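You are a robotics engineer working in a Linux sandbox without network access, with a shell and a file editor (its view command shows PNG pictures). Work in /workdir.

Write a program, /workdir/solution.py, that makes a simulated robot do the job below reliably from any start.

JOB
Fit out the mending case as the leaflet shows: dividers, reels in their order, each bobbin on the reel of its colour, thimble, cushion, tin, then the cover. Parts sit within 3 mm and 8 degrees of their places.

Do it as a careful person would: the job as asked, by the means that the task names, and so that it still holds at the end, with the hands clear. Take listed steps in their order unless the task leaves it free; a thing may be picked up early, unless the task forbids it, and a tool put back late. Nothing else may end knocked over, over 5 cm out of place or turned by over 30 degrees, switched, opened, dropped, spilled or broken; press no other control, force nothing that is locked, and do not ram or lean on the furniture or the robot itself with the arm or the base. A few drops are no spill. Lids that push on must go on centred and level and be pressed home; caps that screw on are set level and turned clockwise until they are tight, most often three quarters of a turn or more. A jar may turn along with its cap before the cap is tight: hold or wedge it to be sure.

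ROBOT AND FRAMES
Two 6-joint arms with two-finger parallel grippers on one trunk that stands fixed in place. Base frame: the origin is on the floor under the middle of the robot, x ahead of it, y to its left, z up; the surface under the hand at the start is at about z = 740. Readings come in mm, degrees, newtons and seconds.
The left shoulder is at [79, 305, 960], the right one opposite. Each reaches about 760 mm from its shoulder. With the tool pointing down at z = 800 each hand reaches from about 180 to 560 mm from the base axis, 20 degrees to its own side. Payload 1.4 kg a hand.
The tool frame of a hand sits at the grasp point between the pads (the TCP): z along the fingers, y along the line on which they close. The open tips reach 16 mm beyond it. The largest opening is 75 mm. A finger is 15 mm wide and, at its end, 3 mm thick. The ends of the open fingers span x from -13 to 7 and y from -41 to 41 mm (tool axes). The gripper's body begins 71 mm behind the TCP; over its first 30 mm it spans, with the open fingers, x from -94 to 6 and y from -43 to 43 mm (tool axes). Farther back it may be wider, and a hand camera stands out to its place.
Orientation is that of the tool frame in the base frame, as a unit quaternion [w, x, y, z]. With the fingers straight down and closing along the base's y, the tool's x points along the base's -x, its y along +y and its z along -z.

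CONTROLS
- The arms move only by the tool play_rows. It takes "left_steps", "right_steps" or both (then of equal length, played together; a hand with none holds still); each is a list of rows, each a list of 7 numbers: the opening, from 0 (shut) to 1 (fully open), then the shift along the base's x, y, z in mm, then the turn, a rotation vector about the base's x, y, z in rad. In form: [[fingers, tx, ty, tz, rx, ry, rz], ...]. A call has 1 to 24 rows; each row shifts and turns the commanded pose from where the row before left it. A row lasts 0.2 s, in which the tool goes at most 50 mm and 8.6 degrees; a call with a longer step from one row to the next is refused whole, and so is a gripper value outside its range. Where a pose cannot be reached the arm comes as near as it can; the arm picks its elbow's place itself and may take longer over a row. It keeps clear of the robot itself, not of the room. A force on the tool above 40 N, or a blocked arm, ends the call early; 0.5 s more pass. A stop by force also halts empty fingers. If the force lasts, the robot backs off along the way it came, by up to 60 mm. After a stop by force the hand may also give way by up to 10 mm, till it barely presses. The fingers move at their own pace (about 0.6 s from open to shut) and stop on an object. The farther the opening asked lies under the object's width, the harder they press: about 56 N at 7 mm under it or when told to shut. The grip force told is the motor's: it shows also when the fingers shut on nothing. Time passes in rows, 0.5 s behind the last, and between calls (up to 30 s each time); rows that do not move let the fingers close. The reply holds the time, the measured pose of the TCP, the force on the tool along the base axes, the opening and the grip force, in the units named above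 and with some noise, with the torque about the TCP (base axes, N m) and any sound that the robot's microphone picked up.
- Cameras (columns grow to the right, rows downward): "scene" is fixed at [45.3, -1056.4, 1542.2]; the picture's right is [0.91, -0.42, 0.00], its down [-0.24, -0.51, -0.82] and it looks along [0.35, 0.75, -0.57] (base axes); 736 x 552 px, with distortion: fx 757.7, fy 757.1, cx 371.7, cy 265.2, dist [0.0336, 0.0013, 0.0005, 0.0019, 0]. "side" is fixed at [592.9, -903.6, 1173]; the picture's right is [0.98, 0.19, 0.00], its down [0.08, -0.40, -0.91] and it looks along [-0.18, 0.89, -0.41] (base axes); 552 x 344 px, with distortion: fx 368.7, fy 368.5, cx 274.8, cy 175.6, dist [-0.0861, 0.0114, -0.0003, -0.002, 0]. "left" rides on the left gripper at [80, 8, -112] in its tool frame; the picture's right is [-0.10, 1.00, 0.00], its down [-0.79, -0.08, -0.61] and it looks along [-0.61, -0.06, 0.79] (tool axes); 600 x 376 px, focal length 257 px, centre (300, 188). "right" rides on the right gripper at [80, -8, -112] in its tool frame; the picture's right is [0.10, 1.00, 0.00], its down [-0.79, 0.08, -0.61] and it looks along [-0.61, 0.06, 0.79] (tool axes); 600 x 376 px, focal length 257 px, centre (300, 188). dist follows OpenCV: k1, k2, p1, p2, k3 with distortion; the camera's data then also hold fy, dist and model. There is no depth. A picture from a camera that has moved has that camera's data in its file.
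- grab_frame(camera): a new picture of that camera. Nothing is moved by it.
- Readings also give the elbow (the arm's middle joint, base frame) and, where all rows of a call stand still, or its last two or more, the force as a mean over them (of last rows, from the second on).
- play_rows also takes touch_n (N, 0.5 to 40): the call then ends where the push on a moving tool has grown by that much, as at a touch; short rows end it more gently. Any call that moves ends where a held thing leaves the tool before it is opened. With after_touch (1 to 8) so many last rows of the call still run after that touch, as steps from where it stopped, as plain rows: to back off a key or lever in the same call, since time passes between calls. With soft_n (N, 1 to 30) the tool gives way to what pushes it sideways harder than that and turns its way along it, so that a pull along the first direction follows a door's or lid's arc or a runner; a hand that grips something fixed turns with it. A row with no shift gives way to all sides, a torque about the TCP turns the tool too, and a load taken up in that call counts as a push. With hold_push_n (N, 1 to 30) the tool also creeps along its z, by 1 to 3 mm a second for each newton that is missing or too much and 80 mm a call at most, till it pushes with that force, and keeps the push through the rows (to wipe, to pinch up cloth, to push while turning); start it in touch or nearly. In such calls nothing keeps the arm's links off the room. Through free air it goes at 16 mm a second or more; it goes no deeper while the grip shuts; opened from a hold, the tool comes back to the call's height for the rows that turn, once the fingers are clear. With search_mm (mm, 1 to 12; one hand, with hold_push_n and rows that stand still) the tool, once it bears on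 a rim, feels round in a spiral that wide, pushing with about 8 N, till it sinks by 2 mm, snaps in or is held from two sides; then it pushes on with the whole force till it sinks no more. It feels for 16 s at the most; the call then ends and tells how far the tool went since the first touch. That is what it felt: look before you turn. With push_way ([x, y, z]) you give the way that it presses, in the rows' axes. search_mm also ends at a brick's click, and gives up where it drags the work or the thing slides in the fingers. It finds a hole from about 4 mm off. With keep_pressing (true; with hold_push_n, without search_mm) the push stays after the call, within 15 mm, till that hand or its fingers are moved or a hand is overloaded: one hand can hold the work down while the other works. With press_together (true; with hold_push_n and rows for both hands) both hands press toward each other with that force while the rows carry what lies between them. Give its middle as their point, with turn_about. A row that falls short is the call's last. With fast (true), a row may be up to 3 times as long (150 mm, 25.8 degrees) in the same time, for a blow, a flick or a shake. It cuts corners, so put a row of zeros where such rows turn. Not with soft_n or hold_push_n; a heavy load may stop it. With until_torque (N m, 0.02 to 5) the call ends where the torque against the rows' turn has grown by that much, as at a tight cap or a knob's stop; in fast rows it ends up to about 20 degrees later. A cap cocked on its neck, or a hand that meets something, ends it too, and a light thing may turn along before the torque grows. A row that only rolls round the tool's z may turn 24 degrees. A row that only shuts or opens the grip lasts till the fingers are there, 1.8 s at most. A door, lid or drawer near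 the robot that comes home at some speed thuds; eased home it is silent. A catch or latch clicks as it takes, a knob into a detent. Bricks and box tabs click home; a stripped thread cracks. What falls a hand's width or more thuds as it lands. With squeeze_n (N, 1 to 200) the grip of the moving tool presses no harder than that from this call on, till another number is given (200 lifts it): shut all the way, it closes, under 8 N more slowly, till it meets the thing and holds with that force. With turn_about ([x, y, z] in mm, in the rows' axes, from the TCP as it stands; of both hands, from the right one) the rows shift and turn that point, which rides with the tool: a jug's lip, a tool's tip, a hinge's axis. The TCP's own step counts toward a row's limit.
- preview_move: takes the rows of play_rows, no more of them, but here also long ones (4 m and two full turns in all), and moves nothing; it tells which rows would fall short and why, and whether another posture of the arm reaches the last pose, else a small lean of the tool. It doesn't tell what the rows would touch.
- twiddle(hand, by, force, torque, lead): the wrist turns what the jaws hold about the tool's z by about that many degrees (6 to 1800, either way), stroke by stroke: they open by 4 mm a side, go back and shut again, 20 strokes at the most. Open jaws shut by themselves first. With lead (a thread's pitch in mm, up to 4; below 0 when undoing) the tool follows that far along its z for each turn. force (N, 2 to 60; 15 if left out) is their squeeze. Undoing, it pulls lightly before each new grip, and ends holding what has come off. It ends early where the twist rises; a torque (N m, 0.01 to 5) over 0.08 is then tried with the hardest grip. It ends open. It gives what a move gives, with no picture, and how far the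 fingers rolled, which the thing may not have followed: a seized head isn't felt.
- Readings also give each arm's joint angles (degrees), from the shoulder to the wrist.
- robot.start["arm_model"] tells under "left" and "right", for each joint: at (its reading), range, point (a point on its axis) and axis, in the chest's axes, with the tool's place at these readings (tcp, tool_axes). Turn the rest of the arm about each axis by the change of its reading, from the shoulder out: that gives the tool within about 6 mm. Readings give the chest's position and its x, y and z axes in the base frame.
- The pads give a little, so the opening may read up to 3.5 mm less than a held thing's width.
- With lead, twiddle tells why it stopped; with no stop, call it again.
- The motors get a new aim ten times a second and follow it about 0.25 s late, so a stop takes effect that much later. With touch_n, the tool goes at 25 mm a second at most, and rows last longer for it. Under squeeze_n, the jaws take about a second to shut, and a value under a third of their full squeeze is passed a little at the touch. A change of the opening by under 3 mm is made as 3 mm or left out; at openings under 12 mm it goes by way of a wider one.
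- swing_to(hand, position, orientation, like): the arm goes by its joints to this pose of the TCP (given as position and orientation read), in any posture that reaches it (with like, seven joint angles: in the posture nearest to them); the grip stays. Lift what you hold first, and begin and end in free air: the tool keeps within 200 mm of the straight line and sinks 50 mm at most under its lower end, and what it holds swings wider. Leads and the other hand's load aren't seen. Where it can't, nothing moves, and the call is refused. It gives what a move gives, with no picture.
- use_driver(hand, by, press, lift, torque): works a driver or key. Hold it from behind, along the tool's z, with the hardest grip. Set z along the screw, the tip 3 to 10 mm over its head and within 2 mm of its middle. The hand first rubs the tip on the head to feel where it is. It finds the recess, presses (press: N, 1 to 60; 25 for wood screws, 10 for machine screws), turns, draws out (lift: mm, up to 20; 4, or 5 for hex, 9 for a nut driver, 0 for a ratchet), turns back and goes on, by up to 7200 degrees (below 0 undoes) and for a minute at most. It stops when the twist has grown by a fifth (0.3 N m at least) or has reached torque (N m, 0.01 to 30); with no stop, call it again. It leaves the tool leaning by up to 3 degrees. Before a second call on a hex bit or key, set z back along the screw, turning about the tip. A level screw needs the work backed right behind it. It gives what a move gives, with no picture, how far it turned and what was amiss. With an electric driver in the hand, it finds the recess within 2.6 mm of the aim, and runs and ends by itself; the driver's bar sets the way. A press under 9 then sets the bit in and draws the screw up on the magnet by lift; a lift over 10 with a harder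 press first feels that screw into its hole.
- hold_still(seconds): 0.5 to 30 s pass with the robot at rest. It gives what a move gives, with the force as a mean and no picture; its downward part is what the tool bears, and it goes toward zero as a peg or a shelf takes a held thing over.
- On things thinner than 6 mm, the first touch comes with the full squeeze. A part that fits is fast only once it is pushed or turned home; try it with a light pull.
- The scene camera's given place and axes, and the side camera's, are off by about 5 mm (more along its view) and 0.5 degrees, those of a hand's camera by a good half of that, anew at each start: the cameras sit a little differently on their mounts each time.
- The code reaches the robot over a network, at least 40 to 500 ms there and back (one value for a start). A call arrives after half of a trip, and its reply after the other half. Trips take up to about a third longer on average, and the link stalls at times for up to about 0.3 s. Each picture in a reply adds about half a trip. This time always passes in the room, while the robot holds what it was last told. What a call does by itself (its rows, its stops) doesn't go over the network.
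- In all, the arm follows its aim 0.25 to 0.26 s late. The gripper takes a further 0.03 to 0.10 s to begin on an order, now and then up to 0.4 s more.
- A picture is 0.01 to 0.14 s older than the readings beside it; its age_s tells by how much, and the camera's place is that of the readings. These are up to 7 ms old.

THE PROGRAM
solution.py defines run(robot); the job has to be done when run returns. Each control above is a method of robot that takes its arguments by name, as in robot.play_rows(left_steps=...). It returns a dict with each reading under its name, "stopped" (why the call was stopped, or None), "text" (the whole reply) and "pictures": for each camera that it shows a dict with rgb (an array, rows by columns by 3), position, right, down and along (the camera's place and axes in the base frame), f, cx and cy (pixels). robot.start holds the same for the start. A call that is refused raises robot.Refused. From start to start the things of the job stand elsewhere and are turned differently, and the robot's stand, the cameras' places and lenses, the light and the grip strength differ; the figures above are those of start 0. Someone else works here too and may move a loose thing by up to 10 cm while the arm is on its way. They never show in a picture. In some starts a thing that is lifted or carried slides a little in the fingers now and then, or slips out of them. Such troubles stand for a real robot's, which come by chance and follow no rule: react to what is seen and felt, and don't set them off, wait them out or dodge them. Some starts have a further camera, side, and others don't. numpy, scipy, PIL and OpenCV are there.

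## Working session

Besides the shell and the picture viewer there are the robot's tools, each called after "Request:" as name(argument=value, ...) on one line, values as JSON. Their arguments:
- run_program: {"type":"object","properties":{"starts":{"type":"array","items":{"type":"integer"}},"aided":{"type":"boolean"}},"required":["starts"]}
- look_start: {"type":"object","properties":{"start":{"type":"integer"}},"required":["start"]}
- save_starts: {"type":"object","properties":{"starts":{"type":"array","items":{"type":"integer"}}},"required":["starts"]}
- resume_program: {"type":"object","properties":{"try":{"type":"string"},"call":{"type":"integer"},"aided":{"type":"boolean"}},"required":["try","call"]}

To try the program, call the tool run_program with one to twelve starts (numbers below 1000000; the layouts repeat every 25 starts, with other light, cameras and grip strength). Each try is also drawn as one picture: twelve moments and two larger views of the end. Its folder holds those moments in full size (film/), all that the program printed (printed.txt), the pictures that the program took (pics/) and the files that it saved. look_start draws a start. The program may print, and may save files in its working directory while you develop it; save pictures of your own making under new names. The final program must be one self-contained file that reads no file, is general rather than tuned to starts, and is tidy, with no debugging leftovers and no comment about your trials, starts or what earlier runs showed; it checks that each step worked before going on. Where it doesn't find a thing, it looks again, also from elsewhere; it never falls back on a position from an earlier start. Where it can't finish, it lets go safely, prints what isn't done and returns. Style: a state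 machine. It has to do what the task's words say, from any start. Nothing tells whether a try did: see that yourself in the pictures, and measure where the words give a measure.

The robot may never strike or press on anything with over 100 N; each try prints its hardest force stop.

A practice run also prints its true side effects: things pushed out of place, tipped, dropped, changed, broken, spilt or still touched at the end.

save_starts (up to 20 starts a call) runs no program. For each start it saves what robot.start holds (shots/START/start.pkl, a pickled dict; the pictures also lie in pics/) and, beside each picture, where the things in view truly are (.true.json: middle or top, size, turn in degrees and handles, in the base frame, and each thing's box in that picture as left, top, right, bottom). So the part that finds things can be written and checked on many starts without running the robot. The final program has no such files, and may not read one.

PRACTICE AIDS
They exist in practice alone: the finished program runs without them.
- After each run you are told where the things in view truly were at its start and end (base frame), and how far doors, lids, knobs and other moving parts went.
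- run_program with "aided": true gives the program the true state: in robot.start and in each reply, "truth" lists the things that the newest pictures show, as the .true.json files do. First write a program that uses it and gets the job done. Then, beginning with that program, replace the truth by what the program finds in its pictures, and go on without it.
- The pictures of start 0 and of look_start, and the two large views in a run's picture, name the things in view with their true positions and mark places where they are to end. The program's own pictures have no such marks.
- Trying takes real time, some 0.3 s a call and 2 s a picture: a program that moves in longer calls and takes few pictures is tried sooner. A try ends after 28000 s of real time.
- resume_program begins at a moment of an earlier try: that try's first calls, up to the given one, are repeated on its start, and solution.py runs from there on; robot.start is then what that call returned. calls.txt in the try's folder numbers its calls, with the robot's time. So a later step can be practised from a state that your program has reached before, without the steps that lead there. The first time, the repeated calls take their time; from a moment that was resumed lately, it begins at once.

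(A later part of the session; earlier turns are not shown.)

```bash
cd /workdir/dev/src; cat 30_models.py 35_hand.py 40_kinematics.py
```

```text
# ---------------------------------------------------------------- the things, in mm

UP, OUT, IN, DOWN = (0, 1), (1, 0), (-1, 0), (0, -1)


def around_middle(half_x, half_y):
    return (-half_x, half_x), (-half_y, half_y)


# The case: x along its length, y toward the spindles, z up from the table.
FLOOR, RIM, SPINDLE_TOP, SPINDLES = 8.0, 32.0, 62.0, (-90, -30, 30, 90)
CASE = Model(
    [rectangle(*around_middle(120, 64), RIM, OUT, BRIGHT, (UP, IN)),
     rectangle(*around_middle(124.5, 68.3), RIM, IN, LIT_WOOD, (UP, (-1, 0.3))),
     rectangle(*around_middle(130.6, 74.6), 7.7, IN, WOODY, (UP, IN)),
     rectangle(*around_middle(130.8, 74.7), 2.0, UP, WOODY, (OUT,)),
     rectangle((70.2, 109.9), (-55.1, -11.2), 10.4, IN, CRIMSON, (UP, IN), 3),
     *(circle((x, -33.1, 14.7), radius, inward, BRIGHT, (UP, (-inward[0], 0.3)))
       for x, radius, inward in ((-30, 24.65, IN), (-30, 22.4, OUT),
                                 (30, 21.15, IN), (30, 18.9, OUT)))],
    [*(Solid.box(x, y, (0, RIM - 1)) for x, y in (
        ((-125, 125), (-69, -64.5)), ((-125, 125), (64.5, 69)),
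        ((-125, -120.5), (-69, 69)), ((120.5, 125), (-69, 69)))),
     Solid.box(*around_middle(129.5, 73.5), (0, FLOOR - 1)),
     *(Solid.round(2.5, (FLOOR, SPINDLE_TOP), (x, 33)) for x in SPINDLES)])

# A divider: x along its length, z up from its lower edge. The rack's origin is under the long one.
DIVIDER_HEIGHT, RACK_PLATE, RACK_PITCH = 24.0, 6.0, 40.0


def divider(half_length, notches):
    """Its short edges count several times, as they alone tell where it lies lengthwise."""
    ends = np.sort([-half_length, half_length, *np.add.outer(notches, (-3.7, 3.7)).ravel()])
    edges = []
    for first, last in ends.reshape(-1, 2):
        for side, end in ((-1, first), (1, last)):
            y, z = 2.25 * side, DIVIDER_HEIGHT
            edges.append(line((first, y, z), (last, y, z), -side * EY, BRIGHT, step=3))
            edges += 4 * [line((end, -1.5, z), (end, 1.5, z), -side * EX, BRIGHT, step=1.5)]
    for side in (-1, 1):
        x = side * half_length
        edges += 4 * [line((x, -1.5, 2), (x, 1.5, 2), EZ, PALE, (side * EX,), 1.5)]
    return Model(edges, [Solid.box(*around_middle(half_length - 0.5, 1.5), (0, 23))])


LONG_DIVIDER, SHORT_DIVIDER = divider(119.7, (-60, 0, 60)), divider(63.7, ())
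RACK = Model([rectangle((-100.3, 100.3), (-140.2, 20.2), 5.0, IN, ANY_CHANGE, (UP, IN))])


def far_rim(radius, z, colour):
    return circle((0, 0, z), radius, IN, colour, (UP, IN), 48)


def near_rim(radius, z, colour):
    return circle((0, 0, z), radius, IN, colour, (UP, OUT), 48)


def band(radius, z, colour):
    return circle((0, 0, z), radius, UP, colour, (OUT,), 48)


def bore(z):
    return circle((0, 0, z), 3.0, OUT, BRIGHT, (UP,), 16)


REEL = Model([far_rim(14.45, 38, BRIGHT), bore(38), band(14.3, 35, BRIGHT), band(13.4, 3.3, -BRIGHT)],
             flanks=[((13.4, 4), (13.4, 26), ANY_CHANGE)])
BOBBIN = Model([far_rim(10.4, 12, ANY_CHANGE), near_rim(10.4, 12, BRIGHT), bore(12),
                band(10.4, 0.2, ANY_CHANGE)])
THIMBLE = Model([far_rim(7.7, 23, BRIGHT), near_rim(7.7, 23, BRIGHT)])
CUSHION = Model([far_rim(18.1, 34.2, PINK), near_rim(18.1, 34.2, BRIGHT), band(20.5, 22.3, PINK),
                 band(20.4, -0.3, WOODY)], flanks=[((20.5, 5), (20.5, 16), WOODY)])
TIN = Model([far_rim(16.2, 46, ANY_CHANGE), near_rim(16.2, 46, ANY_CHANGE), band(17, 35.5, -YELLOW),
             band(17, 30.2, YELLOW), band(17, 10.2, -YELLOW), band(17, 1.0, YELLOW)])

COVER_HEIGHT, KNOB_TOP = 62.0, 84.0
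COVER = Model([rectangle(*around_middle(130, 74.3), COVER_HEIGHT, IN, BRIGHT, (UP, IN), 6),
               rectangle(*around_middle(130, 74), 0, UP, BRIGHT, (OUT,), 6),
               rectangle(*around_middle(128, 72.3), 0, UP, BRIGHT, (IN,), 6),
               far_rim(12.3, 83.3, BRIGHT)], flanks=[((13, 72), (13, 82), BRIGHT)])
# ---------------------------------------------------------------- the hand, in its tool frame

FULL_OPENING, FINGERTIP = 75.0, 16.0
FINGER_SECTIONS = ((16, -6, 3), (0, -21, 5), (-30, -46, 15), (-55, -95, 29), (-72, -95, 29))
FINGERS = [[Solid([(x, side * y, z) for z, back, thickness in sections
                   for x in (back, 7.5) for y in (0, thickness)])
            for sections in (FINGER_SECTIONS[:3], FINGER_SECTIONS[2:])] for side in (-1, 1)]
PALM = Solid.box((-96, 12), (-58, 58), (-105, -55))
WRIST_BODY = [Solid.round(36, (-135, -100), (-44, 0)), Solid.round(84, (-205, -130), (-44, 0)),
              Solid.round(50, (-280, -205), (-44, 0)), Solid.box((-10, 80), (-14, 14), (-130, -114)),
              Solid.box((-11, 11), (-22, 22), (-21, 2)).at(pose((80, 0, -112), turn(EY, -37.7)))]
FINGER_POINTS = [np.concatenate([tip.surface(5), root.surface(11)]) for tip, root in FINGERS]
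BODY_POINTS = np.concatenate([solid.surface(18) for solid in (PALM, *WRIST_BODY)])


def hand_solids(opening):
    return [PALM] + [solid.at(pose(side * opening / 2 * EY))
                     for side, finger in zip((-1, 1), FINGERS) for solid in finger]


def hand_points(opening):
    return np.concatenate([BODY_POINTS, *(finger + side * opening / 2 * EY
                                          for side, finger in zip((-1, 1), FINGER_POINTS))])


def finger_outline():
    """The edges of the open fingers as the hand's own camera sees them."""
    outer = ((10, 2.37), (5, 3.28), (0, 4.2), (-10, 5.78), (-20, 9.21), (-30, 13.56),
             (-40, 17.7), (-50, 21.82))
    inner = ((8, -13.59), (3, -18.11), (-4, -22.8), (-12, -27.78), (-20, -32.86), (-30, -39.21))
    edges = []
    for side in (-1, 1):
        pad = np.array([1.8, side * FULL_OPENING / 2, -1.5])
        for corners, inward, step in (
                ([(6, side * y, z) for z, y in outer], -side * EY, 2.1),
                ([(x, 0, z) for z, x in inner], EX, 2.1),
                ([(6, side * y, 12.95) for y in (0.8, 2.0)], -EZ, 0.4)):
            edges += [line(pad + a, pad + b, inward, -BRIGHT, (-EZ,), step)
                      for a, b in itertools.pairwise(corners)]
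    return Model(edges)
# ---------------------------------------------------------------- kinematics and calibration

UPPER_ARM, FOREARM, FOREARM_BEND, WRIST = 264.0, 252.2, 13.76, 74.0
WRIST_TO_TCP = np.array([44.0, 0.0, 166.3])
JOINT_RANGE = np.array([(-110, 110), (-25, 110), (30, 168), (-86, 86), (-84, 84), (-115, 115)])
LONGEST_STRETCH = 513.0

# What an arm's errors are expected to be and how widely they vary: the zeros of its six joints,
# the pose of its stand, the pose of its gripper, and five ways in which it sags.
USUAL_ERRORS = np.r_[np.zeros(18), 0.35, 1.0, 0.9, 0.0, 0.0]
ERROR_SPREAD = np.r_[[2.0] * 6, 0.7, 1.0, 0.7, 5, 5, 5, [0.4] * 3, [1.5] * 3, 0.4, 0.5, 0.5, 2, 2]


class Kinematics:
    """One arm's geometry as its motors read it, and the errors by which it truly differs."""

    def __init__(self, sign):
        self.shoulder = np.array([60.0, 300.0 * sign, 960.0])
        self.errors = USUAL_ERRORS.copy()

    def forward(self, joints):
        swing, lift, elbow, pitch, lean, roll = np.moveaxis(joints, -1, 0)
        wrist = 20 * EX + sum(length * turn(EY, angle)[..., 2] for length, angle in (
            (UPPER_ARM, lift), (FOREARM, lift + elbow - FOREARM_BEND),
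            (WRIST, lift + elbow + pitch)))
        rotation = turn(EY, lift + elbow + pitch) @ turn(EX, lean) @ turn(EZ, roll)
        stand = pose(self.shoulder, turn(EZ, swing))
        return stand @ pose(wrist + rotation @ WRIST_TO_TCP, rotation)

    def inverse(self, reading):
        """The joint angles for a pose as it is read, and how far the arm is stretched there."""
        rotation = reading[..., :3, :3]
        wrist = reading[..., :3, 3] - rotation @ WRIST_TO_TCP - self.shoulder
        swing = bearing(wrist)
        hand = np.moveaxis(turn(EZ, -swing) @ rotation, (-2, -1), (0, 1))
        pitch, roll = np.arctan2(hand[0, 2], hand[2, 2]), np.arctan2(hand[1, 0], hand[1, 1])
        lean = np.arcsin(np.clip(-hand[1, 2], -1, 1))
        out = norm(wrist[..., :2], axis=-1) - 20 - WRIST * np.sin(pitch)
        up = wrist[..., 2] - WRIST * np.cos(pitch)
        stretch = np.hypot(out, up)
        cosine = (stretch ** 2 - UPPER_ARM ** 2 - FOREARM ** 2) / (2 * UPPER_ARM * FOREARM)
        bend = np.arccos(np.clip(cosine, -1, 1))
        lift = np.arctan2(out, up) - np.arctan2(FOREARM * np.sin(bend),
                                                UPPER_ARM + FOREARM * np.cos(bend))
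        elbow = bend + np.radians(FOREARM_BEND)
        rest = np.degrees([lift, elbow, pitch % (2 * np.pi) - lift - elbow, lean, roll])
        return np.stack([swing, *rest], -1), stretch

    def true_pose(self, joints, errors=None):
        errors = self.errors if errors is None else errors
        _, lift, elbow, pitch, lean, _ = np.radians(np.moveaxis(joints, -1, 0))
        forearm, hand = np.sin(lift + elbow - np.radians(FOREARM_BEND)) - 1, lift + elbow + pitch
        sag, none = errors[18:], np.zeros_like(lift)
        sag = np.stack([none, sag[0] * np.sin(lift) + sag[3] * forearm, sag[4] * forearm,
                        sag[1] * np.sin(hand), sag[2] * np.sin(lean) * np.cos(hand), none], -1)
        stand = pose(self.shoulder) @ from_twist(errors[6:12]) @ pose(-self.shoulder)
        return stand @ self.forward(joints + errors[:6] + sag) @ from_twist(errors[12:18])

    def truth_for(self, reading):
        joints, _ = self.inverse(reading)
        return self.true_pose(joints) @ inv(self.forward(joints)) @ reading

    def reading_for(self, target):
        reading = target
        for _ in range(4):
            reading = reading @ inv(self.truth_for(reading)) @ target
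        return reading

    def slack(self, target):
        """How far inside its limits the arm is at a true pose (degrees, or mm of stretch)."""
        joints, stretch = self.inverse(self.reading_for(target))
        inside = np.minimum(joints - JOINT_RANGE[:, 0], JOINT_RANGE[:, 1] - joints).min(-1)
        return np.minimum(inside, LONGEST_STRETCH - stretch)


class Calibration:
    """Finds both arms' errors from what their cameras saw of things that stood still."""

    def __init__(self, arms):
        self.arms, self.landmarks, self.sightings = arms, [], []

    def new_landmark(self, frame):
        self.landmarks.append([*frame[:2, 3], yaw_of(frame)])
        return len(self.landmarks) - 1

    def add(self, landmark, arm, picture, fit):
        tool = inv(fit.pose) @ picture.camera @ inv(arm.mount)
        carry = twists_into(tool)
        scatter = 0.5 * carry @ inv(fit.information + 1e-4 * np.eye(6)) @ carry.T
        scatter += np.diag([0.15] * 3 + [0.6] * 3) ** 2
        whiten = inv(np.linalg.cholesky(scatter))
        self.sightings.append((self.arms.index(arm), landmark, picture.joints, tool, whiten))

    def solve(self):
        which, landmark, joints, tool, whiten = map(np.array, zip(*self.sightings))
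        split = len(self.arms) * len(USUAL_ERRORS)

        def misfit(values):
            errors, marks = values[:split].reshape(len(self.arms), -1), values[split:]
            x, y, yaw = marks.reshape(-1, 3)[landmark].T
            seen = pose(np.c_[x, y, np.full(len(x), TABLE)], turn(EZ, yaw)) @ tool
            for k, arm in enumerate(self.arms):
                own = which == k
                if own.any():
                    seen[own] = inv(arm.kinematics.true_pose(joints[own], errors[k])) @ seen[own]
            off = np.einsum("nij,nj->ni", whiten, to_twist(seen))
            off /= (1 + (off ** 2).sum(1, keepdims=True) / 20) ** 0.4
            return np.r_[off.ravel(), ((errors - USUAL_ERRORS) / ERROR_SPREAD).ravel()]

        start = np.concatenate([*(arm.kinematics.errors for arm in self.arms), *self.landmarks])
        values = least_squares(misfit, start, x_scale="jac", max_nfev=15, ftol=1e-3).x
        for arm, errors in zip(self.arms, np.split(values[:split], len(self.arms))):
            arm.kinematics.errors = errors
        self.landmarks = list(values[split:].reshape(-1, 3))
```

```bash
cd /workdir/dev/src; cat 45_search.py 47_things.py
```

```text
# ---------------------------------------------------------------- searching the table

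CELL = 3.0
GRID = np.stack(np.meshgrid(np.arange(130, 990, CELL), np.arange(-690, 690, CELL), [TABLE],
                            indexing="ij"), -1)[:, :, 0]


def table_grey(picture):
    """The table's colour, from the middle of the table."""
    points = GRID[::3, ::3].reshape(-1, 3)
    points = points[(np.abs(points[:, :2] - (500, 0)) < (110, 450)).all(1)]
    pixels = picture.project(points[picture.shows(points)])
    colours = picture.sample(pixels[None, pixels[:, 1] < 140])[0]
    grey = np.ones(3)
    for tolerance in (0.3, 0.1, 0.04):
        scaled = colours / grey
        grey = np.median(colours[np.ptp(scaled, axis=1) < tolerance * scaled.mean(1)], 0)
    return grey


def wood_map(picture):
    warmth, _, brightness = shades(picture.smooth)
    return np.clip((warmth - 0.17) / 0.1, -1, 1) * (brightness > -1.8)


def paper_map(picture):
    warmth, _, brightness = shades(picture.smooth)
    return np.clip((brightness - 0.35) / 0.1, -1, 1) * (warmth < 0.3)


def knob_map(picture):
    """How far each greyish spot is greener than the greyish ring around it is on most sides."""
    warmth, greenness, brightness = shades(cv2.GaussianBlur(picture.rgb, (0, 0), 3))
    greyish = (np.abs(warmth) < 0.35) & (np.abs(greenness) < 0.2) & (brightness > -1)
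    tint = np.where(greyish, picture.tint(3), 1)
    rings = [np.roll(tint, np.round(radius * way[:2]).astype(int), (0, 1))
             for radius in (19, 26) for way in ring_directions(6)]
    return np.clip(tint - np.sort(rings, 0)[-4], -0.03, 0.07) * greyish


def top_view(pictures, image_of, height=0.0, others=()):
    """The mean of the pictures' images seen from above, at a height over the table."""
    total = np.zeros((*GRID.shape[:2], 2), np.float32)
    for picture in pictures:
        shown = picture.open_view(others)
        image = np.dstack([image_of(picture) * shown, shown]).astype(np.float32)
        pixels = picture.project(GRID + height * EZ).clip(-9, 9999).astype(np.float32)
        nearness = (300 / norm(GRID - picture.eye, axis=2, keepdims=True)) ** 2
        total += cv2.remap(image, pixels[..., 0], pixels[..., 1], cv2.INTER_LINEAR) * nearness
    return total[..., 0] / (total[..., 1] + 0.3)


def peaks(score, count, apart):
    """The grid cells with the highest scores that lie that far apart."""
    score, cells = score.copy(), []
    for _ in range(count):
        cell = np.unravel_index(np.argmax(score), score.shape)
        if score[cell] > 0:
            cells.append(cell)
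            score[norm(GRID - GRID[cell], axis=2) < apart] = 0
    return cells


def find_rectangles(view, half_x, half_y, count=3, yaws=range(-90, 90, 6), open_behind=False):
    """The poses at which a top view is high within a rectangle and low around it."""
    steps = int((np.hypot(half_x, half_y) + 30) / CELL)
    offsets = CELL * np.stack(np.mgrid[-steps:steps + 1, -steps:steps + 1], -1)
    scores = []
    for yaw in yaws:
        local = offsets @ turn(EZ, yaw)[:2, :2]
        outside = (np.abs(local) - (half_x, half_y)).max(2)
        inner, border = outside < 0, (outside > 6) & (outside < 28)
        if open_behind:
            border &= local[..., 0] < half_x
        kernel = inner / inner.sum() - 0.8 * border / border.sum()
        scores.append(cv2.filter2D(view, -1, kernel, borderType=cv2.BORDER_CONSTANT))
    scores = np.array(scores)
    return [standing(*GRID[cell][:2], yaws[np.argmax(scores[:, cell[0], cell[1]])])
            for cell in peaks(scores.max(0), count, 45)]


def either_way(frames):
    return [frame @ standing(0, 0, yaw, 0) for frame in frames for yaw in (0, 180)]
# ---------------------------------------------------------------- finding and following things

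NEAR, WIDE = (6, 3, 2), (16, 10, 6, 3, 2)
PINCH, HOVER = np.array([1.0, 0.0, 12.0]), 25.0


def pinches(places, tilts, lowest):
    """Tool poses that pinch at the places (x, y, z, yaw), with the fingertips no lower than that."""
    x, y, z, yaw, tilt = np.array([(*place, tilt) for place in places for tilt in tilts]).T
    z = np.maximum(z, lowest + 4 * np.cos(np.radians(tilt)) + 5 * np.abs(np.sin(np.radians(tilt))))
    grips = pointing_down(np.c_[x, y, z], yaw, tilt) @ pose(-PINCH)
    return grips[clearance(grips, BODY_POINTS, [Solid.box(*around_middle(500, 500), (-99, 0))]) > 3]


class Thing:
    """Something on the table or in a holder: the rack, the case or a hand.

    Its pose is None for as long as its place isn't known.
    """

    model, solids = None, ()
    spread, least_support, least_count = (0.3, 0.3, 3, 6, 6, 1), 0.6, 30

    def __init__(self, name):
        self.name, self.holder, self.local = name, None, None

    @property
    def pose(self):
        if self.holder is None:
            return self.local
        return None if self.holder.pose is None else self.holder.pose @ self.local

    def put(self, frame, holder=None):
        self.holder, self.local = holder, frame if holder is None else inv(holder.pose) @ frame

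    def shape(self):
        return [] if self.pose is None else placed(self.solids, self.pose)

    def fit(self, picture, guess, others, reaches, spread=None, pivot=np.eye(4)):
        return Fit(picture, self.model, guess, spread or self.spread, reaches, others, pivot)

    def sound(self, fit, picture, others):
        """Whether the fit is good enough to be believed."""
        return fit.support > self.least_support and fit.count > self.least_count

    def follow(self, picture, others):
        """Measure it anew where it was, if it is still there."""
        guess = self.pose if self.holder else levelled(self.pose)
        for reaches in (NEAR, WIDE):
            fit = self.fit(picture, guess, others, reaches)
            plain = fit.support > 0.8 and fit.count > self.least_count
            if plain or self.sound(fit, picture, others):
                self.put(fit.pose, self.holder)
                return fit
        return None

    def find(self, pictures, others):
        """Look for it all over the pictures."""
        fits = []
        for guess in self.guesses(pictures, others):
            corners = apply(guess, np.concatenate([solid.corners for solid in self.solids]))
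            views = sorted(pictures, key=lambda picture: norm(picture.eye - guess[:3, 3])
                           / (picture.pick(picture.open_view(others), corners).mean() + 0.01) ** 2)
            for picture in views[:3]:
                fit = self.fit(picture, guess, others, WIDE)
                if self.sound(fit, picture, others):
                    fits.append(fit)
        if fits:
            self.put(max(fits, key=lambda fit: fit.count * fit.support ** 4).pose)
        return bool(fits)


class Holder(Thing):
    """A thing in which dividers stand; they count among its edges."""

    bare = None

    def __init__(self, name, dividers):
        super().__init__(name)
        self.dividers = dividers

    @property
    def model(self):
        model = self.bare
        for part in self.dividers:
            model = model.joined(part.model, part.local) if part.holder is self else model
        return model


class Case(Holder):
    bare = CASE
    solids = [Solid.box(*around_middle(131, 75), (0, FLOOR)),
              *(Solid.box((-126, 126), (side * 64, side * 70), (0, RIM)) for side in (-1, 1)),
              *(Solid.box((side * 120, side * 126), (-70, 70), (0, RIM)) for side in (-1, 1)),
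              *(Solid.round(3, (0, SPINDLE_TOP), (x, 33)) for x in SPINDLES),
              Solid.round(11, (0, 20), (-90, -33)), Solid.round(6.5, (0, 34), (-90, -33)),
              Solid.round(24.7, (0, 15), (-30, -33)), Solid.round(21.2, (0, 15), (30, -33))]
    spread, least_support, least_count = (1, 1, 3, 6, 6, 3), 0.5, 50
    half_size, width, opening, release, squeeze = (131, 75), 6.0, 24.0, 20.0, 200
    grips = pinches([*itertools.product(SPINDLES, (-67, 67), [0], (0, 180)),
                     *itertools.product((-123, 123), (-33, 33), [0], (-90, 90))],
                    (-15, 0, 15, 30, 45), 18)

    def guesses(self, pictures, others):
        return either_way(find_rectangles(top_view(pictures, wood_map, 16, others), 133, 78))

    def fit_roughly(self, picture, guess=None):
        """Its fit in a picture whose pose may be some degrees off, or None."""
        guess = self.pose if guess is None else guess
        fit = self.fit(picture, guess, (), (20, 12, 8, 4, 2), (3, 3, 4, 15, 15, 10))
        return fit if self.sound(fit, picture, ()) and fit.support > 0.68 else None


class Rack(Holder):
    bare, solids = RACK, [Solid.box((-101, 101), (-141, 21), (0, RACK_PLATE + 6))]
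    least_support, least_count = 0.55, 50

    def __init__(self, name, dividers):
        super().__init__(name, dividers)
        for k, part in enumerate(dividers):
            part.holder, part.local = self, pose((0, -k * RACK_PITCH, RACK_PLATE))

    def guesses(self, pictures, others):
        middles = find_rectangles(top_view(pictures, wood_map, 8, others), 102, 82)
        return [middle @ pose(60 * EY) for middle in either_way(middles)]


class Leaflet(Thing):
    solids = [Solid([(x, y, z) for x, z in ((-3, 0), (149, 268), (230, 0)) for y in (-218, 218)])]

    def find(self, pictures, others):
        view = top_view(pictures, paper_map, 0, others) * (GRID[..., 0] > 500)
        strips = find_rectangles(view, 9, 213, 1, np.arange(-15, 15.1, 1.5), open_behind=True)
        if strips:
            self.put(strips[0] @ pose(-9 * EX))
        return bool(strips)


class Part(Thing):
    """A thing that goes into the case.

    seat is its place there, and entry how far over that it begins to engage. turns are the ways
    round that it may be taken; contacts are the points that must line up; offsets (x, y, yaw) are
    tried one after the other when it catches; nudge and press are how far it is pushed beyond its
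    entry and its seat.
    """

    turns = standing(0, 0, np.array([0, 180]), 0)
    squeeze, nudge, press, steepest_seating, least_support_in_hand = 200, 8.0, 1.5, 31, 0.4
    offsets = ((0, 0, 0), (0, 0, 0), (1.5, 0, 0), (-1.5, 0, 0), (0, 1.5, 0), (0, -1.5, 0))
    tries_per_grip = 3

    def __init__(self, name, seat, entry):
        super().__init__(name)
        self.seat, self.entry = seat, entry

    @property
    def opening(self):
        return self.width + 20

    @property
    def release(self):
        """The opening that lets go of it, which the compartments limit."""
        return min(self.width + 10, 47)

    @property
    def approach(self):
        """The height over its seat at which it is brought."""
        return self.entry + HOVER

    def too_steep(self, grips):
        """By how much the grips are tilted more than is good for seating it."""
        return np.maximum(tilt_of(grips) - self.steepest_seating, 0)

    def way_in(self):
        """Its poses in its seat's frame, from just over its entry until it is pressed home."""
        heights = (self.entry + 5, *np.arange(self.entry - self.nudge, 3, -13), -self.press)
        return pose(np.outer(heights, EZ))

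    def follow_in_hand(self, picture, others):
        """Measure how it lies between the pads, where it can slide and swivel."""
        grip = inv(self.local)
        pivot = pose(apply(grip, PINCH), turn(EZ, bearing(grip[:3, 1]) - 90))
        fit = self.fit(picture, self.pose, others, (8, 4, 2), self.spread_in_hand, pivot)
        if fit.support > self.least_support_in_hand:
            self.put(fit.pose, self.holder)

    def sits(self, picture, others):
        """Whether the picture shows it in its seat."""
        fit = self.fit(picture, self.pose, others, NEAR, self.spread_in_seat)
        off = inv(self.pose) @ fit.pose
        return (self.sound(fit, picture, others) and lean_of(off) < 5
                and norm(apply(off, self.contacts) - self.contacts, axis=1).max() < 2.8)


class Divider(Part):
    """It runs along its x, away from the camera, and may swivel between the pads when it catches."""

    width, least_count, tries_per_grip = 4.0, 12, 1
    spread, spread_in_hand = (0.3, 0.3, 3, 5, 5, 2), (0.3, 0.7, 1, 2, 2, 2.5)
    spread_in_seat = (0.1, 3, 0.1, 0.5, 0.3, 3)
    offsets = ((0, 0, 0), (0, 0, 0), (-1.5, 0, 0), (1.5, 0, 0))

    def __init__(self, name, model, half_length, held_at, seat):
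        super().__init__(name, seat, RIM - FLOOR)
        self.model, self.half_size = model, (half_length, 8)
        self.solids = [Solid.box(*around_middle(half_length, 2), (0, DIVIDER_HEIGHT))]
        self.contacts = np.outer((-half_length, half_length), EX)
        self.grips = pinches([(held_at, 0, 0, 0)], range(-15, 31, 5), 9)

    def way_in(self):
        """The far end goes in first, is slid against the wall, and stays lower so as not to jam."""
        x, far, near = np.transpose([(-2.2, 29, 38), (-2.2, 18, 27), (1, 18, 27), (0.8, 12, 15),
                                     (0, -6.5, -4)])
        pitch = np.degrees((near - far) / (2 * self.half_size[0]))
        return pose(np.outer(x, EX) + np.outer((far + near) / 2, EZ), turn(EY, pitch))

    def guesses(self, pictures, others):
        view = top_view(pictures, wood_map, DIVIDER_HEIGHT / 2, others)
        return find_rectangles(view, self.half_size[0], 6, yaws=range(-90, 90, 3))

    def sits(self, picture, others):
        """An end that stands proud shows only from the side."""
        return abs(apply(inv(self.pose), picture.eye)[1]) > 60 and super().sits(picture, others)


class Cover(Part):
    model = COVER
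    solids = [Solid.box(*around_middle(130, 74.5), (0, COVER_HEIGHT)),
              Solid.round(13, (COVER_HEIGHT, KNOB_TOP))]
    least_support, least_count, least_support_in_hand = 0.25, 20, 0.55
    half_size, width, approach = (130, 74.5), 26.0, SPINDLE_TOP - FLOOR + 18
    nudge, press, steepest_seating = 15.0, 8.0, 26
    spread_in_hand, spread_in_seat = (0.4, 0.5, 3, 2, 0.4, 1), (1, 1, 0.5, 1, 1, 2)
    contacts = np.array(list(itertools.product((-128, 128), (-72, 72), [0])))
    grips = pinches([(0, 0, 76, yaw) for yaw in range(0, 180, 10)], range(10, 71, 5), 0)
    offsets = ((0, 0, 0), (0, 0, 1), (0, 0, -1), (0, 0, 0), (2.5, 0, 0), (-2.5, 0, 0),
               (0, 0, 0), (0, 2.5, 0), (0, -2.5, 0), (0, 0, 0), (0, 0, 2), (0, 0, -2))

    def contrast(self, pictures, frames, others):
        """How much greener the pictures are inside its outline than outside, for each frame."""
        contrast = np.zeros(len(frames))
        for picture in pictures:
            tint = np.where(picture.open_view(others), picture.tint(1.5), np.nan)
            for k, frame in enumerate(frames):
                edges = COVER.edges_seen_from(apply(inv(frame), picture.eye))
                inner, outer = (picture.pick(tint, apply(frame, edges[:, 0] + way * edges[:, 2]))
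                                for way in (7, -7))
                contrast[k] += np.nansum((inner - outer) * (np.abs(inner - outer) < 0.11))
        return contrast

    def find(self, pictures, others):
        knobs = top_view(pictures, knob_map, KNOB_TOP - 8, others)
        frames = [standing(*GRID[cell][:2], yaw)
                  for cell in peaks(knobs - 0.01, 4, 30) for yaw in range(0, 180, 2)]
        contrast = self.contrast(pictures, frames, others)
        if contrast.max(initial=0) > 1.2 * len(pictures) ** 0.6:
            self.put(frames[np.argmax(contrast)])
        return self.pose is not None

    def fit(self, picture, guess, others, reaches, *leeway):
        return super().fit(picture.tinted(), guess, others, (reaches[0] + 6, 10, 7, 5, 5), *leeway)

    def sound(self, fit, picture, others):
        """Where little of its outline is found, its knob has to be greener than what is beside."""
        knob = apply(fit.pose, 73 * EZ)
        aside = unit(np.cross(knob - picture.eye, EZ))
        tints = picture.pick(picture.tint(2.2), knob + np.outer((0, -22, 22), aside))
        return (super().sound(fit, picture, others)
                and (fit.support > 0.65 or tints[0] > tints[1:].min() + 0.02))


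class RoundPart(Part):
    """A part that stands on a round foot; looks are the colours of its top and up its side."""

    spread, least_support, least_count = (0.2, 0.2, 0.01, 6, 6, 0.7), 0.5, 8
    spread_in_hand, spread_in_seat = (0.3, 1, 0.01, 2, 1, 1.5), (1.5, 1.5, 0.01, 1.5, 1.5, 1.5)
    squeeze = 25
    turns = standing(0, 0, np.arange(0, 360, 15), 0)
    contacts = np.zeros((1, 3))

    def __init__(self, name, kind, top_colour, side_colours, place):
        super().__init__(name, pose(place), kind.entry)
        self.model, radius, height = kind.model, kind.radius, kind.height
        self.half_size, self.width = (radius, radius), 2 * radius
        self.solids = [Solid.round(radius + 0.3, (0, height))]
        self.grips = pinches([(0, 0, kind.held_at, 0)], (*range(5, 51, 5), 53, 54.5, 57), 2.5)
        self.looks = [(top_colour, True, 0.55 * radius, (height,), range(0, 360, 60)),
                      (top_colour, False, radius + 5, (height,), range(100, 261, 40)),
                      (top_colour, False, radius + 6, (0,), range(-80, 81, 40)),
                      *((colour, True, 0.95 * radius, z, (-35, 0, 35)) for colour, z in side_colours)]

    def likeness(self, picture, places, others):
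        """How well its colours are met at each of the places, and how well these are seen."""
        toward = unit((picture.eye - places) * (1, 1, 0))
        open_view = picture.open_view(others)
        slant = norm((picture.eye - places)[:, :2], axis=1) / (picture.eye[2] - places[:, 2])
        score, seen = 1.0, np.clip(slant / 0.1 - 1.5, 0, 1)
        for colour, wanted, radius, heights, angles in self.looks:
            points = np.array([places + radius * toward @ turn(EZ, angle) + z * EZ
                               for z in heights for angle in angles])
            shown = picture.pick(open_view, points)
            met = shown & (picture.pick(picture.colours[colour], points) == wanted)
            score, seen = score * met.sum(0) / np.maximum(shown.sum(0), 1), seen * shown.mean(0)
        return score, seen

    def guesses(self, pictures, others):
        total = np.zeros((2, *GRID.shape[:2]))
        for picture in pictures:
            near = norm(GRID - picture.eye, axis=2) < 480
            near[near] = picture.pick(picture.open_view(others), GRID[near])
            score, seen = self.likeness(picture, GRID[near], others)
            total[:, near] += score * seen, seen
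        return [pose(GRID[cell]) for cell in peaks(total[0] / (total[1] + 0.4) - 0.2, 2, 20)]

    def sound(self, fit, picture, others):
        score, seen = self.likeness(picture, fit.pose[None, :3, 3], others)
        return super().sound(fit, picture, others) and (score[0] > 0.3 or seen[0] < 0.2)


def parts_by_the_leaflet():
    """The parts in the order in which they go in, each with its place in the case."""
    kind = collections.namedtuple("Kind", "model radius height held_at entry")
    reel, bobbin = kind(REEL, 14.3, 38, 22, 54), kind(BOBBIN, 10.3, 12, 6, 16)
    threads = [*zip(("red", "blue", "green", "black"), SPINDLES)]
    return [
        Divider("long divider", LONG_DIVIDER, 119.7, 0, pose(FLOOR * EZ)),
        *(Divider(f"short divider {k}", SHORT_DIVIDER, 63.7, -33, standing(x, 0, 90, FLOOR))
          for k, x in enumerate((-60, 0, 60), 1)),
        *(RoundPart(f"{colour} reel", reel, "white", [(colour, (8, 16, 24))], (x, 33, FLOOR))
          for colour, x in threads),
        *(RoundPart(f"{colour} bobbin", bobbin, colour, [(colour, (5,))], (x, 33, FLOOR + 38))
          for colour, x in threads),
        RoundPart("thimble", kind(THIMBLE, 9, 23, 12, 14), "shiny", [("steel", (4, 10))],
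                  (-90, -33, 20)),
        RoundPart("cushion", kind(CUSHION, 20.5, 36, 17, 7), "pink", [("wood", (5, 11))],
                  (-30, -33, FLOOR)),
        RoundPart("tin", kind(TIN, 17, 46, 28, 7), "shiny", [("yellow", (3, 6, 31.5))],
                  (30, -33, FLOOR)),
        Cover("cover", pose(FLOOR * EZ), RIM - FLOOR)]
```

```bash
cd /workdir/dev/src; cat 50_arm.py 60_bench.py
```

```text
# ---------------------------------------------------------------- the arms

ROWS_PER_CALL, ROW_SHIFT, ROW_TURN = 24, 46.0, 8.0


class Setback(Exception):
    """A step did not go as planned."""


class Link:
    """The robot, with its newest readings."""

    def __init__(self, robot):
        self.robot, self.readings = robot, robot.start

    def call(self, control, **arguments):
        try:
            self.readings = getattr(self.robot, control)(**arguments)
        except self.robot.Refused as refusal:
            raise Setback(f"{control} was refused: {refusal}") from refusal
        return self.readings


class Arm:
    """An arm with its gripper and camera.

    Poses are true ones unless they are called readings; aim is the reading that was last asked for.
    """

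    def __init__(self, link, side):
        self.link, self.side = link, side
        self.sign = 1 if side == "left" else -1
        self.kinematics = Kinematics(self.sign)
        self.aim, self.opening, self.load, self.grey = self.reading, FULL_OPENING, None, None
        self.rest = pointing_down((250, 450 * self.sign, 950), 35 * self.sign)
        view = link.readings["pictures"][side]
        axes = Rotation.from_matrix(np.transpose([view["right"], view["down"], view["along"]]))
        self.mount = inv(self.reading) @ pose(view["position"], axes.as_matrix())

    def sensed(self, name):
        return np.array(self.link.readings[f"{self.side}_{name}"], float)

    @property
    def reading(self):
        w, x, y, z = self.sensed("orientation")
        return pose(self.sensed("position"), Rotation.from_quat([x, y, z, w]).as_matrix())

    @property
    def pose(self):
        return self.kinematics.truth_for(self.reading)

    @property
    def width(self):
        return float(self.sensed("width"))

    def reach_to(self, points):
        return norm((points - self.kinematics.shoulder)[..., :2], axis=-1)

    def snap(self):
        self.link.call("hold_still", seconds=0.5)
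        return self.link.robot.grab_frame(camera=self.side)["pictures"][self.side]

    def find_fingers(self, least_support):
        """Set the camera's place on the hand by where it sees the open fingers."""
        view = self.snap()
        picture = Picture(view, self.mount, np.median(view["rgb"][60:150], (0, 1)), [])
        fits = [Fit(picture, finger_outline(), guess, (0.2, 0.2, 0.2, 8, 8, 8), (14, 8, 4, 2, 2))
                for guess in pose(np.array([*itertools.product((-7, 0, 7), repeat=3)]))]
        best = max(fits, key=lambda fit: fit.support)
        if best.support > least_support:
            self.mount = inv(best.pose) @ self.mount
        return best.support > least_support

    def look(self):
        view = self.snap()
        tool, (joints, _) = self.pose, self.kinematics.inverse(self.reading)
        if self.grey is None:
            self.grey = table_grey(Picture(view, tool @ self.mount, 1.0, []))
        hand = placed(hand_solids(self.width), tool)
        return Picture(view, tool @ self.mount, self.grey, hand, joints)

    def play(self, steps, **options):
        """Play steps, each a turn in degrees and a shift."""
        rows = [[self.opening / FULL_OPENING, *step[3:].tolist(), *np.radians(step[:3]).tolist()]
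                for step in np.atleast_2d(steps)]
        for first in range(0, len(rows), ROWS_PER_CALL):
            options[f"{self.side}_steps"] = rows[first:first + ROWS_PER_CALL]
            stopped = self.link.call("play_rows", **options)["stopped"]
            if stopped:
                self.aim = self.reading
                raise Setback(f"the {self.side} hand was stopped: {stopped}")

    def follow(self, readings):
        readings = np.concatenate([[self.aim], readings])
        self.play(difference(readings[:-1], readings[1:]))
        self.aim = readings[-1]

    def glide(self, target, step=30.0):
        """Go straight to the target, in steps no longer than that."""
        start = self.kinematics.truth_for(self.aim)
        way = difference(start, target)
        count = int(max(norm(way[3:]) / step, norm(way[:3]) / ROW_TURN * 1.1)) + 1
        self.follow(self.kinematics.reading_for(straight(start, target, count)))

    def allow_for_lag(self, share):
        """Take that share of how far the tool trails its aim in free air as there to stay."""
        self.aim = self.aim @ from_twist(share * to_twist(inv(self.aim) @ self.reading))

    def settle(self, target, points, allowed, tries):
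        """Go to the target until the joints' friction leaves these points of the tool near enough."""
        self.glide(target, 12)
        for _ in range(tries):
            off = (apply(self.pose, points) - apply(target, points)) * (1, 1, 0.6)
            if norm(off, axis=1).max() > allowed:
                self.allow_for_lag(0.5)
                self.glide(target, 12)

    def set_jaws(self, opening, **options):
        self.opening = float(np.clip(opening, 0, FULL_OPENING))
        self.play(np.zeros(6), **options)

    def room(self, tools, obstacles):
        """How much room the hand and its load have at each of these poses."""
        points = [hand_points(max(self.opening, self.width))]
        if self.load:
            points += [apply(self.load.local, solid.surface(10)) for solid in self.load.solids]
        return clearance(tools, np.concatenate(points), obstacles)

    def inward(self, tool):
        return unit((self.kinematics.shoulder - tool[:3, 3]) * (1, 1, 0))

    def raised(self, tool, rise):
        """The pose so much higher, and nearer to the shoulder where the reach demands it."""
        poses = shifted(tool, rise * EZ + np.outer(np.arange(0, rise + 1, 5), self.inward(tool)))
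        return poses[np.argmax(np.minimum(self.kinematics.slack(poses), 0))]

    def arc(self, start, end):
        """The readings on the way from one pose to another with every joint turning evenly."""
        ends = self.kinematics.reading_for(np.array([start, end]))
        (first, last), _ = self.kinematics.inverse(ends)
        for count in itertools.count(1):
            path = self.kinematics.forward(np.linspace(first, last, count + 1))
            steps = difference(path[:-1], path[1:])
            if (norm(steps[:, 3:], axis=1).max() < ROW_SHIFT
                    and norm(steps[:, :3], axis=1).max() < ROW_TURN):
                return path[1:]

    def ways(self, start, end):
        """Paths of readings from one pose to another: low ones, higher ones, then detours."""
        rises = sorted(itertools.product(range(0, 151, 30), repeat=2), key=sum)
        detours = np.array([*(shifted(tool, 60 * EZ + pull * self.inward(tool)) for pull in (120, 240)
                              for tool in (start, *straight(start, end, 2))),
                            pointing_down((330, 230 * self.sign, 940), 0, 10)])
        detours = detours[self.kinematics.slack(detours) > 0, None]
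        for detour, (first, last) in [*itertools.product([[]], rises),
                                      *itertools.product(detours, ((60, 60), (150, 150)))]:
            stops = [self.raised(start, first), *detour, self.raised(end, last)]
            legs = [self.arc(*pair) for pair in itertools.pairwise(stops)]
            if first:
                legs.insert(0, self.kinematics.reading_for(straight(start, stops[0], first // 30)))
            if last:
                legs.append(self.kinematics.reading_for(straight(stops[-1], end, last // 30)))
            yield np.concatenate(legs)

    def route(self, target, obstacles):
        """The first way to the target that keeps clear of the obstacles."""
        start = self.kinematics.truth_for(self.aim)
        ends = np.array([start, target])
        room_at_ends = self.room(ends, obstacles)

        def free(tools, enough):
            away = norm(tools[:, None, :3, 3] - ends[:, :3, 3], axis=2)
            needed = (room_at_ends - 1.5 + 0.25 * np.maximum(away - 50, 0)).min(1)
            return (self.room(tools, obstacles) >= np.minimum(needed, enough)).all()

        for enough in (22, 10):
            for path in self.ways(start, target):
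                tools = np.concatenate([[start], self.kinematics.truth_for(path)])
                steps = (straight(a, b, 3) for a, b in itertools.pairwise(tools))
                if free(tools, enough) and all(free(step, enough) for step in steps):
                    return path
        raise Setback(f"the {self.side} hand has no free way")

    def travel(self, target, obstacles):
        self.follow(self.route(target, obstacles))
        self.allow_for_lag(0.25)

    def viewpoint(self, point, obstacles, swivel=0.0, tilt=0.0, distance=260.0):
        """The pose nearest to the wished one that shows the point above the fingertips."""
        wishes = np.array(list(itertools.product(range(-30, 31, 15), range(-10, 46, 5),
                                                 range(0, 301, 20))))
        wishes = wishes[np.argsort(np.abs(wishes - (0, tilt, 0)) @ (0.7, 1, 0.3), kind="stable")]
        yaws = bearing(point - self.kinematics.shoulder) + swivel + wishes[:, 0]
        ahead = self.mount[:3, 3] + np.outer(distance + wishes[:, 2], turn(EY, -15) @ EZ)
        tools = pointing_down(point, yaws, wishes[:, 1]) @ pose(-ahead)
        for tool in tools[self.kinematics.slack(tools) > 6]:
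            if self.room(tool, obstacles)[0] > 20:
                return tool
        raise Setback(f"the {self.side} hand has nowhere to look from")
# ---------------------------------------------------------------- the bench, and plans on it

ROBOT = [Solid.box((-200, 168), (-435, 435), (785, 852)),
         *(Solid.round(55, (850, 1000), (60, y)) for y in (-300, 300))]
TABLE_TOP = Solid.box((150, 1100), (-800, 800), (TABLE - 100, TABLE))
UNSEEN_THINGS = Solid.box((150, 1100), (-800, 800), (TABLE - 100, TABLE + 90))
UNSEEN_LEAFLET = Solid.box((0, 400), (-700, 700), (0, 400)).at(pose((575, 0, TABLE), turn(EY, 30)))

# A part's way from its pose with a grip to a target: a seat in the case's frame, or a free spot.
Move = collections.namedtuple("Move", "cost arm part source grip target seating")
# The case's way over the table, with the hand on one of its walls.
Pull = collections.namedtuple("Pull", "cost arm grip path")


def cheapest(plans):
    plans = [plan for plan in plans if plan and np.isfinite(plan.cost)]
    return min(plans, key=lambda plan: plan.cost, default=None)


def strain(arm, points):
    """How far the points lie outside of where the arm works with its fingers nearly upright."""
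    reach = arm.reach_to(points)
    return np.maximum(reach - 525, 0) + 3 * np.maximum(260 - reach, 0)


def gaps(frames, half_size, points):
    """How far each of the points lies outside a rectangle at each of the frames."""
    local = (points[:, :2] - frames[..., None, :2, 3]) @ frames[..., :2, :2]
    return norm(np.maximum(np.abs(local) - half_size, 0), axis=-1)


def outline(thing):
    """Points that are spread over a thing's footprint."""
    corners = np.concatenate([solid.corners for solid in thing.shape()])[:, :2]
    flat = Solid([(*corner, z) for corner in corners for z in (0, 1)])
    return flat.surface(14)[:, :2]


class Bench:
    """What is known of the things, and the plans that follow from it."""

    def __init__(self, arms):
        self.arms, self.parts = arms, parts_by_the_leaflet()
        self.dividers = [part for part in self.parts if isinstance(part, Divider)]
        self.case, self.rack = Case("case", self.dividers), Rack("rack", self.dividers)
        self.leaflet, self.cover = Leaflet("leaflet"), self.parts[-1]
        self.things = [self.case, self.leaflet, self.rack, *self.parts]
        self.area = None

    def left_to_do(self):
        return [part for part in self.parts if part.holder is not self.case]

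    def missing(self):
        """The things whose place isn't known, those first that are easiest to tell apart."""
        things = [thing for thing in self.things if thing.local is None]
        return sorted(things, key=lambda thing: (
            thing is self.cover, -thing.width if isinstance(thing, RoundPart) else -np.inf))

    def on_table(self):
        return [thing for thing in self.things if thing.holder is None]

    def mark_area(self):
        """All that lies between the things is table."""
        self.area = ConvexHull(np.concatenate([outline(thing) for thing in self.on_table()]))

    def within_area(self, frames, half_size):
        corners = np.array(list(itertools.product(*around_middle(*half_size), [0], [1])))
        points = (frames @ corners.T)[:, :2]
        return (self.area.equations[:, :2] @ points + self.area.equations[:, 2:] < 0).all((1, 2))

    def shapes(self, *but):
        return [solid for thing in self.things if thing not in but for solid in thing.shape()]

    def screens(self, thing):
        """The solids that may hide the thing from a camera."""
        held = [part for part in self.dividers if part.holder is thing]
        return self.shapes(thing, self.cover, *held)

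    def obstacles(self, arm):
        unseen = [UNSEEN_THINGS] if self.missing() else []
        if self.leaflet.pose is None:
            unseen.append(UNSEEN_LEAFLET)
        return [*ROBOT, TABLE_TOP, *unseen, *self.shapes(arm.load)]

    def effort(self, arm, tools, rise, opening, solids):
        """What it costs the arm to come down to each of these poses; infinite where it can't."""
        slack = np.minimum(*map(arm.kinematics.slack, (tools, shifted(tools, rise * EZ))))
        cost, able = np.full(slack.shape, np.inf), slack > 1
        if able.any():
            room = clearance(tools[able], hand_points(opening), ROBOT + solids, 9.0)
            roll = arm.kinematics.inverse(tools[able])[0][:, 5]
            cost[able] = np.where(room > 1.2, 5 * (9 - room) + np.maximum(20 - slack[able], 0) ** 2 / 8
                                  + 0.1 * np.abs(roll), np.inf)
        return cost

    def plan_move(self, part, source, spot=None, case=None):
        """The best move of a part to a free spot, or else to its seat in a case at that pose."""
        seating, case = spot is None, self.case.pose if case is None else case
        target = part.seat if seating else spot
        there = self.shapes(part)
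        if seating:
            there = [solid for thing in self.things if self.case in (thing, thing.holder)
                     for solid in placed(thing.shape(), case @ inv(self.case.pose))]
        moves = []
        for arm in self.arms:
            if arm.load is part:
                grips, take = inv(part.local)[None], np.zeros((1, 1))
            elif arm.load or part.holder in self.arms:
                continue
            else:
                grips = part.grips[(part.too_steep(part.grips) < 20) | (not seating)]
                take = self.effort(arm, source @ part.turns[:, None] @ grips, HOVER, part.opening,
                                   self.shapes(part) + placed(part.solids, source))
                grips, take = grips[np.isfinite(take).any(0)], take[:, np.isfinite(take).any(0)]
            if len(grips):
                places = (case if seating else np.eye(4)) @ target @ part.turns[:, None] @ grips
                leave = self.effort(arm, places, part.approach if seating else HOVER, part.release, there)
                total = (take.min(0) + leave.min(0) + 0.5 * np.abs(tilt_of(grips) - 14)
                         + 20 * seating * part.too_steep(grips))
                k = np.argmin(total)
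                moves.append(Move(total[k], arm, part, source @ part.turns[np.argmin(take[:, k])],
                                  grips[k], target @ part.turns[np.argmin(leave[:, k])], seating))
        return cheapest(moves)

    def plan_stopover(self, part, case_path):
        """A move to a free spot off the case's path; its cost includes the way on to the seat."""
        yaws = [0] if isinstance(part, RoundPart) else range(0, 180, 15)
        x, y, yaw = np.array([*itertools.product(range(240, 760, 20), range(-560, 561, 20), yaws)]).T
        spots = pose(np.c_[x, y, np.full(len(x), TABLE)], turn(EZ, yaw))
        spots = spots[self.within_area(spots, part.half_size)]
        taken = [outline(thing) for thing in self.on_table() if thing is not part]
        sweep = np.c_[outline(self.case), np.full(len(outline(self.case)), TABLE)]
        taken += [apply(frame @ inv(self.case.pose), sweep)[:, :2] for frame in case_path[::-3]]
        room = np.min([gaps(spots, part.half_size, points).min(1) for points in taken], 0)
        spots, room = spots[room > 18], room[room > 18]
        places, source = spots[:, :3, 3], part.pose[:3, 3]
        seat = (case_path[-1] @ part.seat)[:3, 3]
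        cost = (np.min([strain(arm, places) + strain(arm, seat) for arm in self.arms], 0)
                + np.min([strain(arm, places) + strain(arm, source) for arm in self.arms], 0)
                + 0.25 * norm(places - source, axis=1) + 1.5 * np.maximum(50 - room, 0))
        moves = []
        for _ in range(min(30, len(spots))):
            k = np.argmin(cost)
            move = self.plan_move(part, part.pose, spots[k])
            onward = move and self.plan_move(part, spots[k], case=case_path[-1])
            if onward:
                moves.append(move._replace(cost=move.cost + onward.cost + 40))
                if not part.too_steep(onward.grip):
                    break
            elif move and norm(places[k] - source) > 50:
                moves.append(move._replace(cost=1000 + cost[k]))
            cost += 60 * (norm(places - places[k], axis=1) < 45)
            cost[k] = np.inf
        return cheapest(moves)

    def plan_next(self, part):
        """The part's move to its seat, unless it gets there better by way of a stopover."""
        move = self.plan_move(part, part.pose)
        if move and not part.too_steep(move.grip):
            return move
        return cheapest([move, self.plan_stopover(part, self.case.pose[None])])

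    def in_the_way(self, paths, things):
        """For each path of the case, whether it comes too near each of the things."""
        ways = []
        for thing in things:
            gap = gaps(paths, self.case.half_size, outline(thing)).min(-1)
            ways.append(gap.min(-1) < np.minimum(20, gap[..., 0] - 2))
        return np.reshape(ways, (len(things), *paths.shape[:-3]))

    def loose_parts(self):
        return [thing for thing in self.on_table() if isinstance(thing, RoundPart)]

    def plan_station(self):
        """Where the case is best fitted out: within easy reach, and with little to be moved."""
        start = levelled(self.case.pose)
        x, y, yaw = np.array([(*start[:2, 3], 0), *itertools.product(
            range(340, 541, 20), range(-140, 161, 20), range(-60, 61, 15))]).T
        stations = pose(np.c_[x, y, np.full(len(x), TABLE)], turn(EZ, yaw + yaw_of(start)))
        paths = np.array([[start, *straight(start, station, 8)] for station in stations])
        loose = self.loose_parts()
        fixed = [thing for thing in self.on_table() if thing not in (self.case, *loose)]
        cost = (120 + 0.3 * norm(stations[:, :3, 3] - start[:3, 3], axis=1) + 1.5 * np.abs(yaw)
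                + 45 * self.in_the_way(paths, loose).sum(0))
        cost[self.in_the_way(paths, fixed).any(0) | ~self.within_area(stations, (105, 50))] = np.inf
        cost[0] = 0
        for part in self.left_to_do():
            seats = (stations @ part.seat)[:, :3, 3]
            strains = [strain(arm, seats) for arm in self.arms]
            nearer = np.argmin([arm.reach_to(part.pose[:3, 3]) for arm in self.arms])
            cost += np.minimum(strains[nearer], strains[1 - nearer] + 45)
            cost[np.min(strains, 0) > 70] = np.inf
        dividers = [part for part in self.left_to_do() if isinstance(part, Divider)]
        for k in np.argsort(cost)[:np.isfinite(cost).sum()]:
            trials = stations[k] @ pose(np.array([(0, 0, 0)] if k == 0 else 12 * ring_directions(4)))
            if all(self.plan_move(part, part.pose, case=trial)
                   for part in dividers[::-1] for trial in trials):
                if k == 0:
                    return None
                count = int(norm(difference(start, stations[k]) * (2, 2, 2, 1, 1, 1)) / 12) + 1
                return np.array([start, *straight(start, stations[k], count)])
        raise Setback("there is no place for the case within reach")

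    def plan_pull(self, path):
        """The grip on a wall that takes the case farthest along the path with the least twist."""
        case, pulls = self.case, []
        contents = [part for part in self.parts if part.holder is case]
        way = unit(apply(inv(path[0]), path[-1, :3, 3]))
        lever = np.abs(np.cross(case.grips[:, :3, 3], way)[:, 2])
        for arm in self.arms:
            if arm.load:
                continue
            first = self.effort(arm, path[0] @ case.grips, HOVER, case.opening, self.shapes())
            for k in np.flatnonzero(np.isfinite(first)):
                along = self.effort(arm, path @ case.grips[k], 0, case.opening,
                                    self.shapes(case, *contents))
                count = np.argmax(np.r_[np.isinf(along), True])
                if count > min(2, len(path) - 1):
                    cost = (first[k] + along[:count].max() + 0.4 * lever[k]
                            + 0.3 * abs(tilt_of(case.grips[k]) - 14)
                            + (count < len(path)) * (40 + 8 * (len(path) - count)))
                    pulls.append(Pull(cost, arm, case.grips[k], path[:count]))
        if not pulls:
            raise Setback("no hand can take hold of the case")
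        return cheapest(pulls)
```

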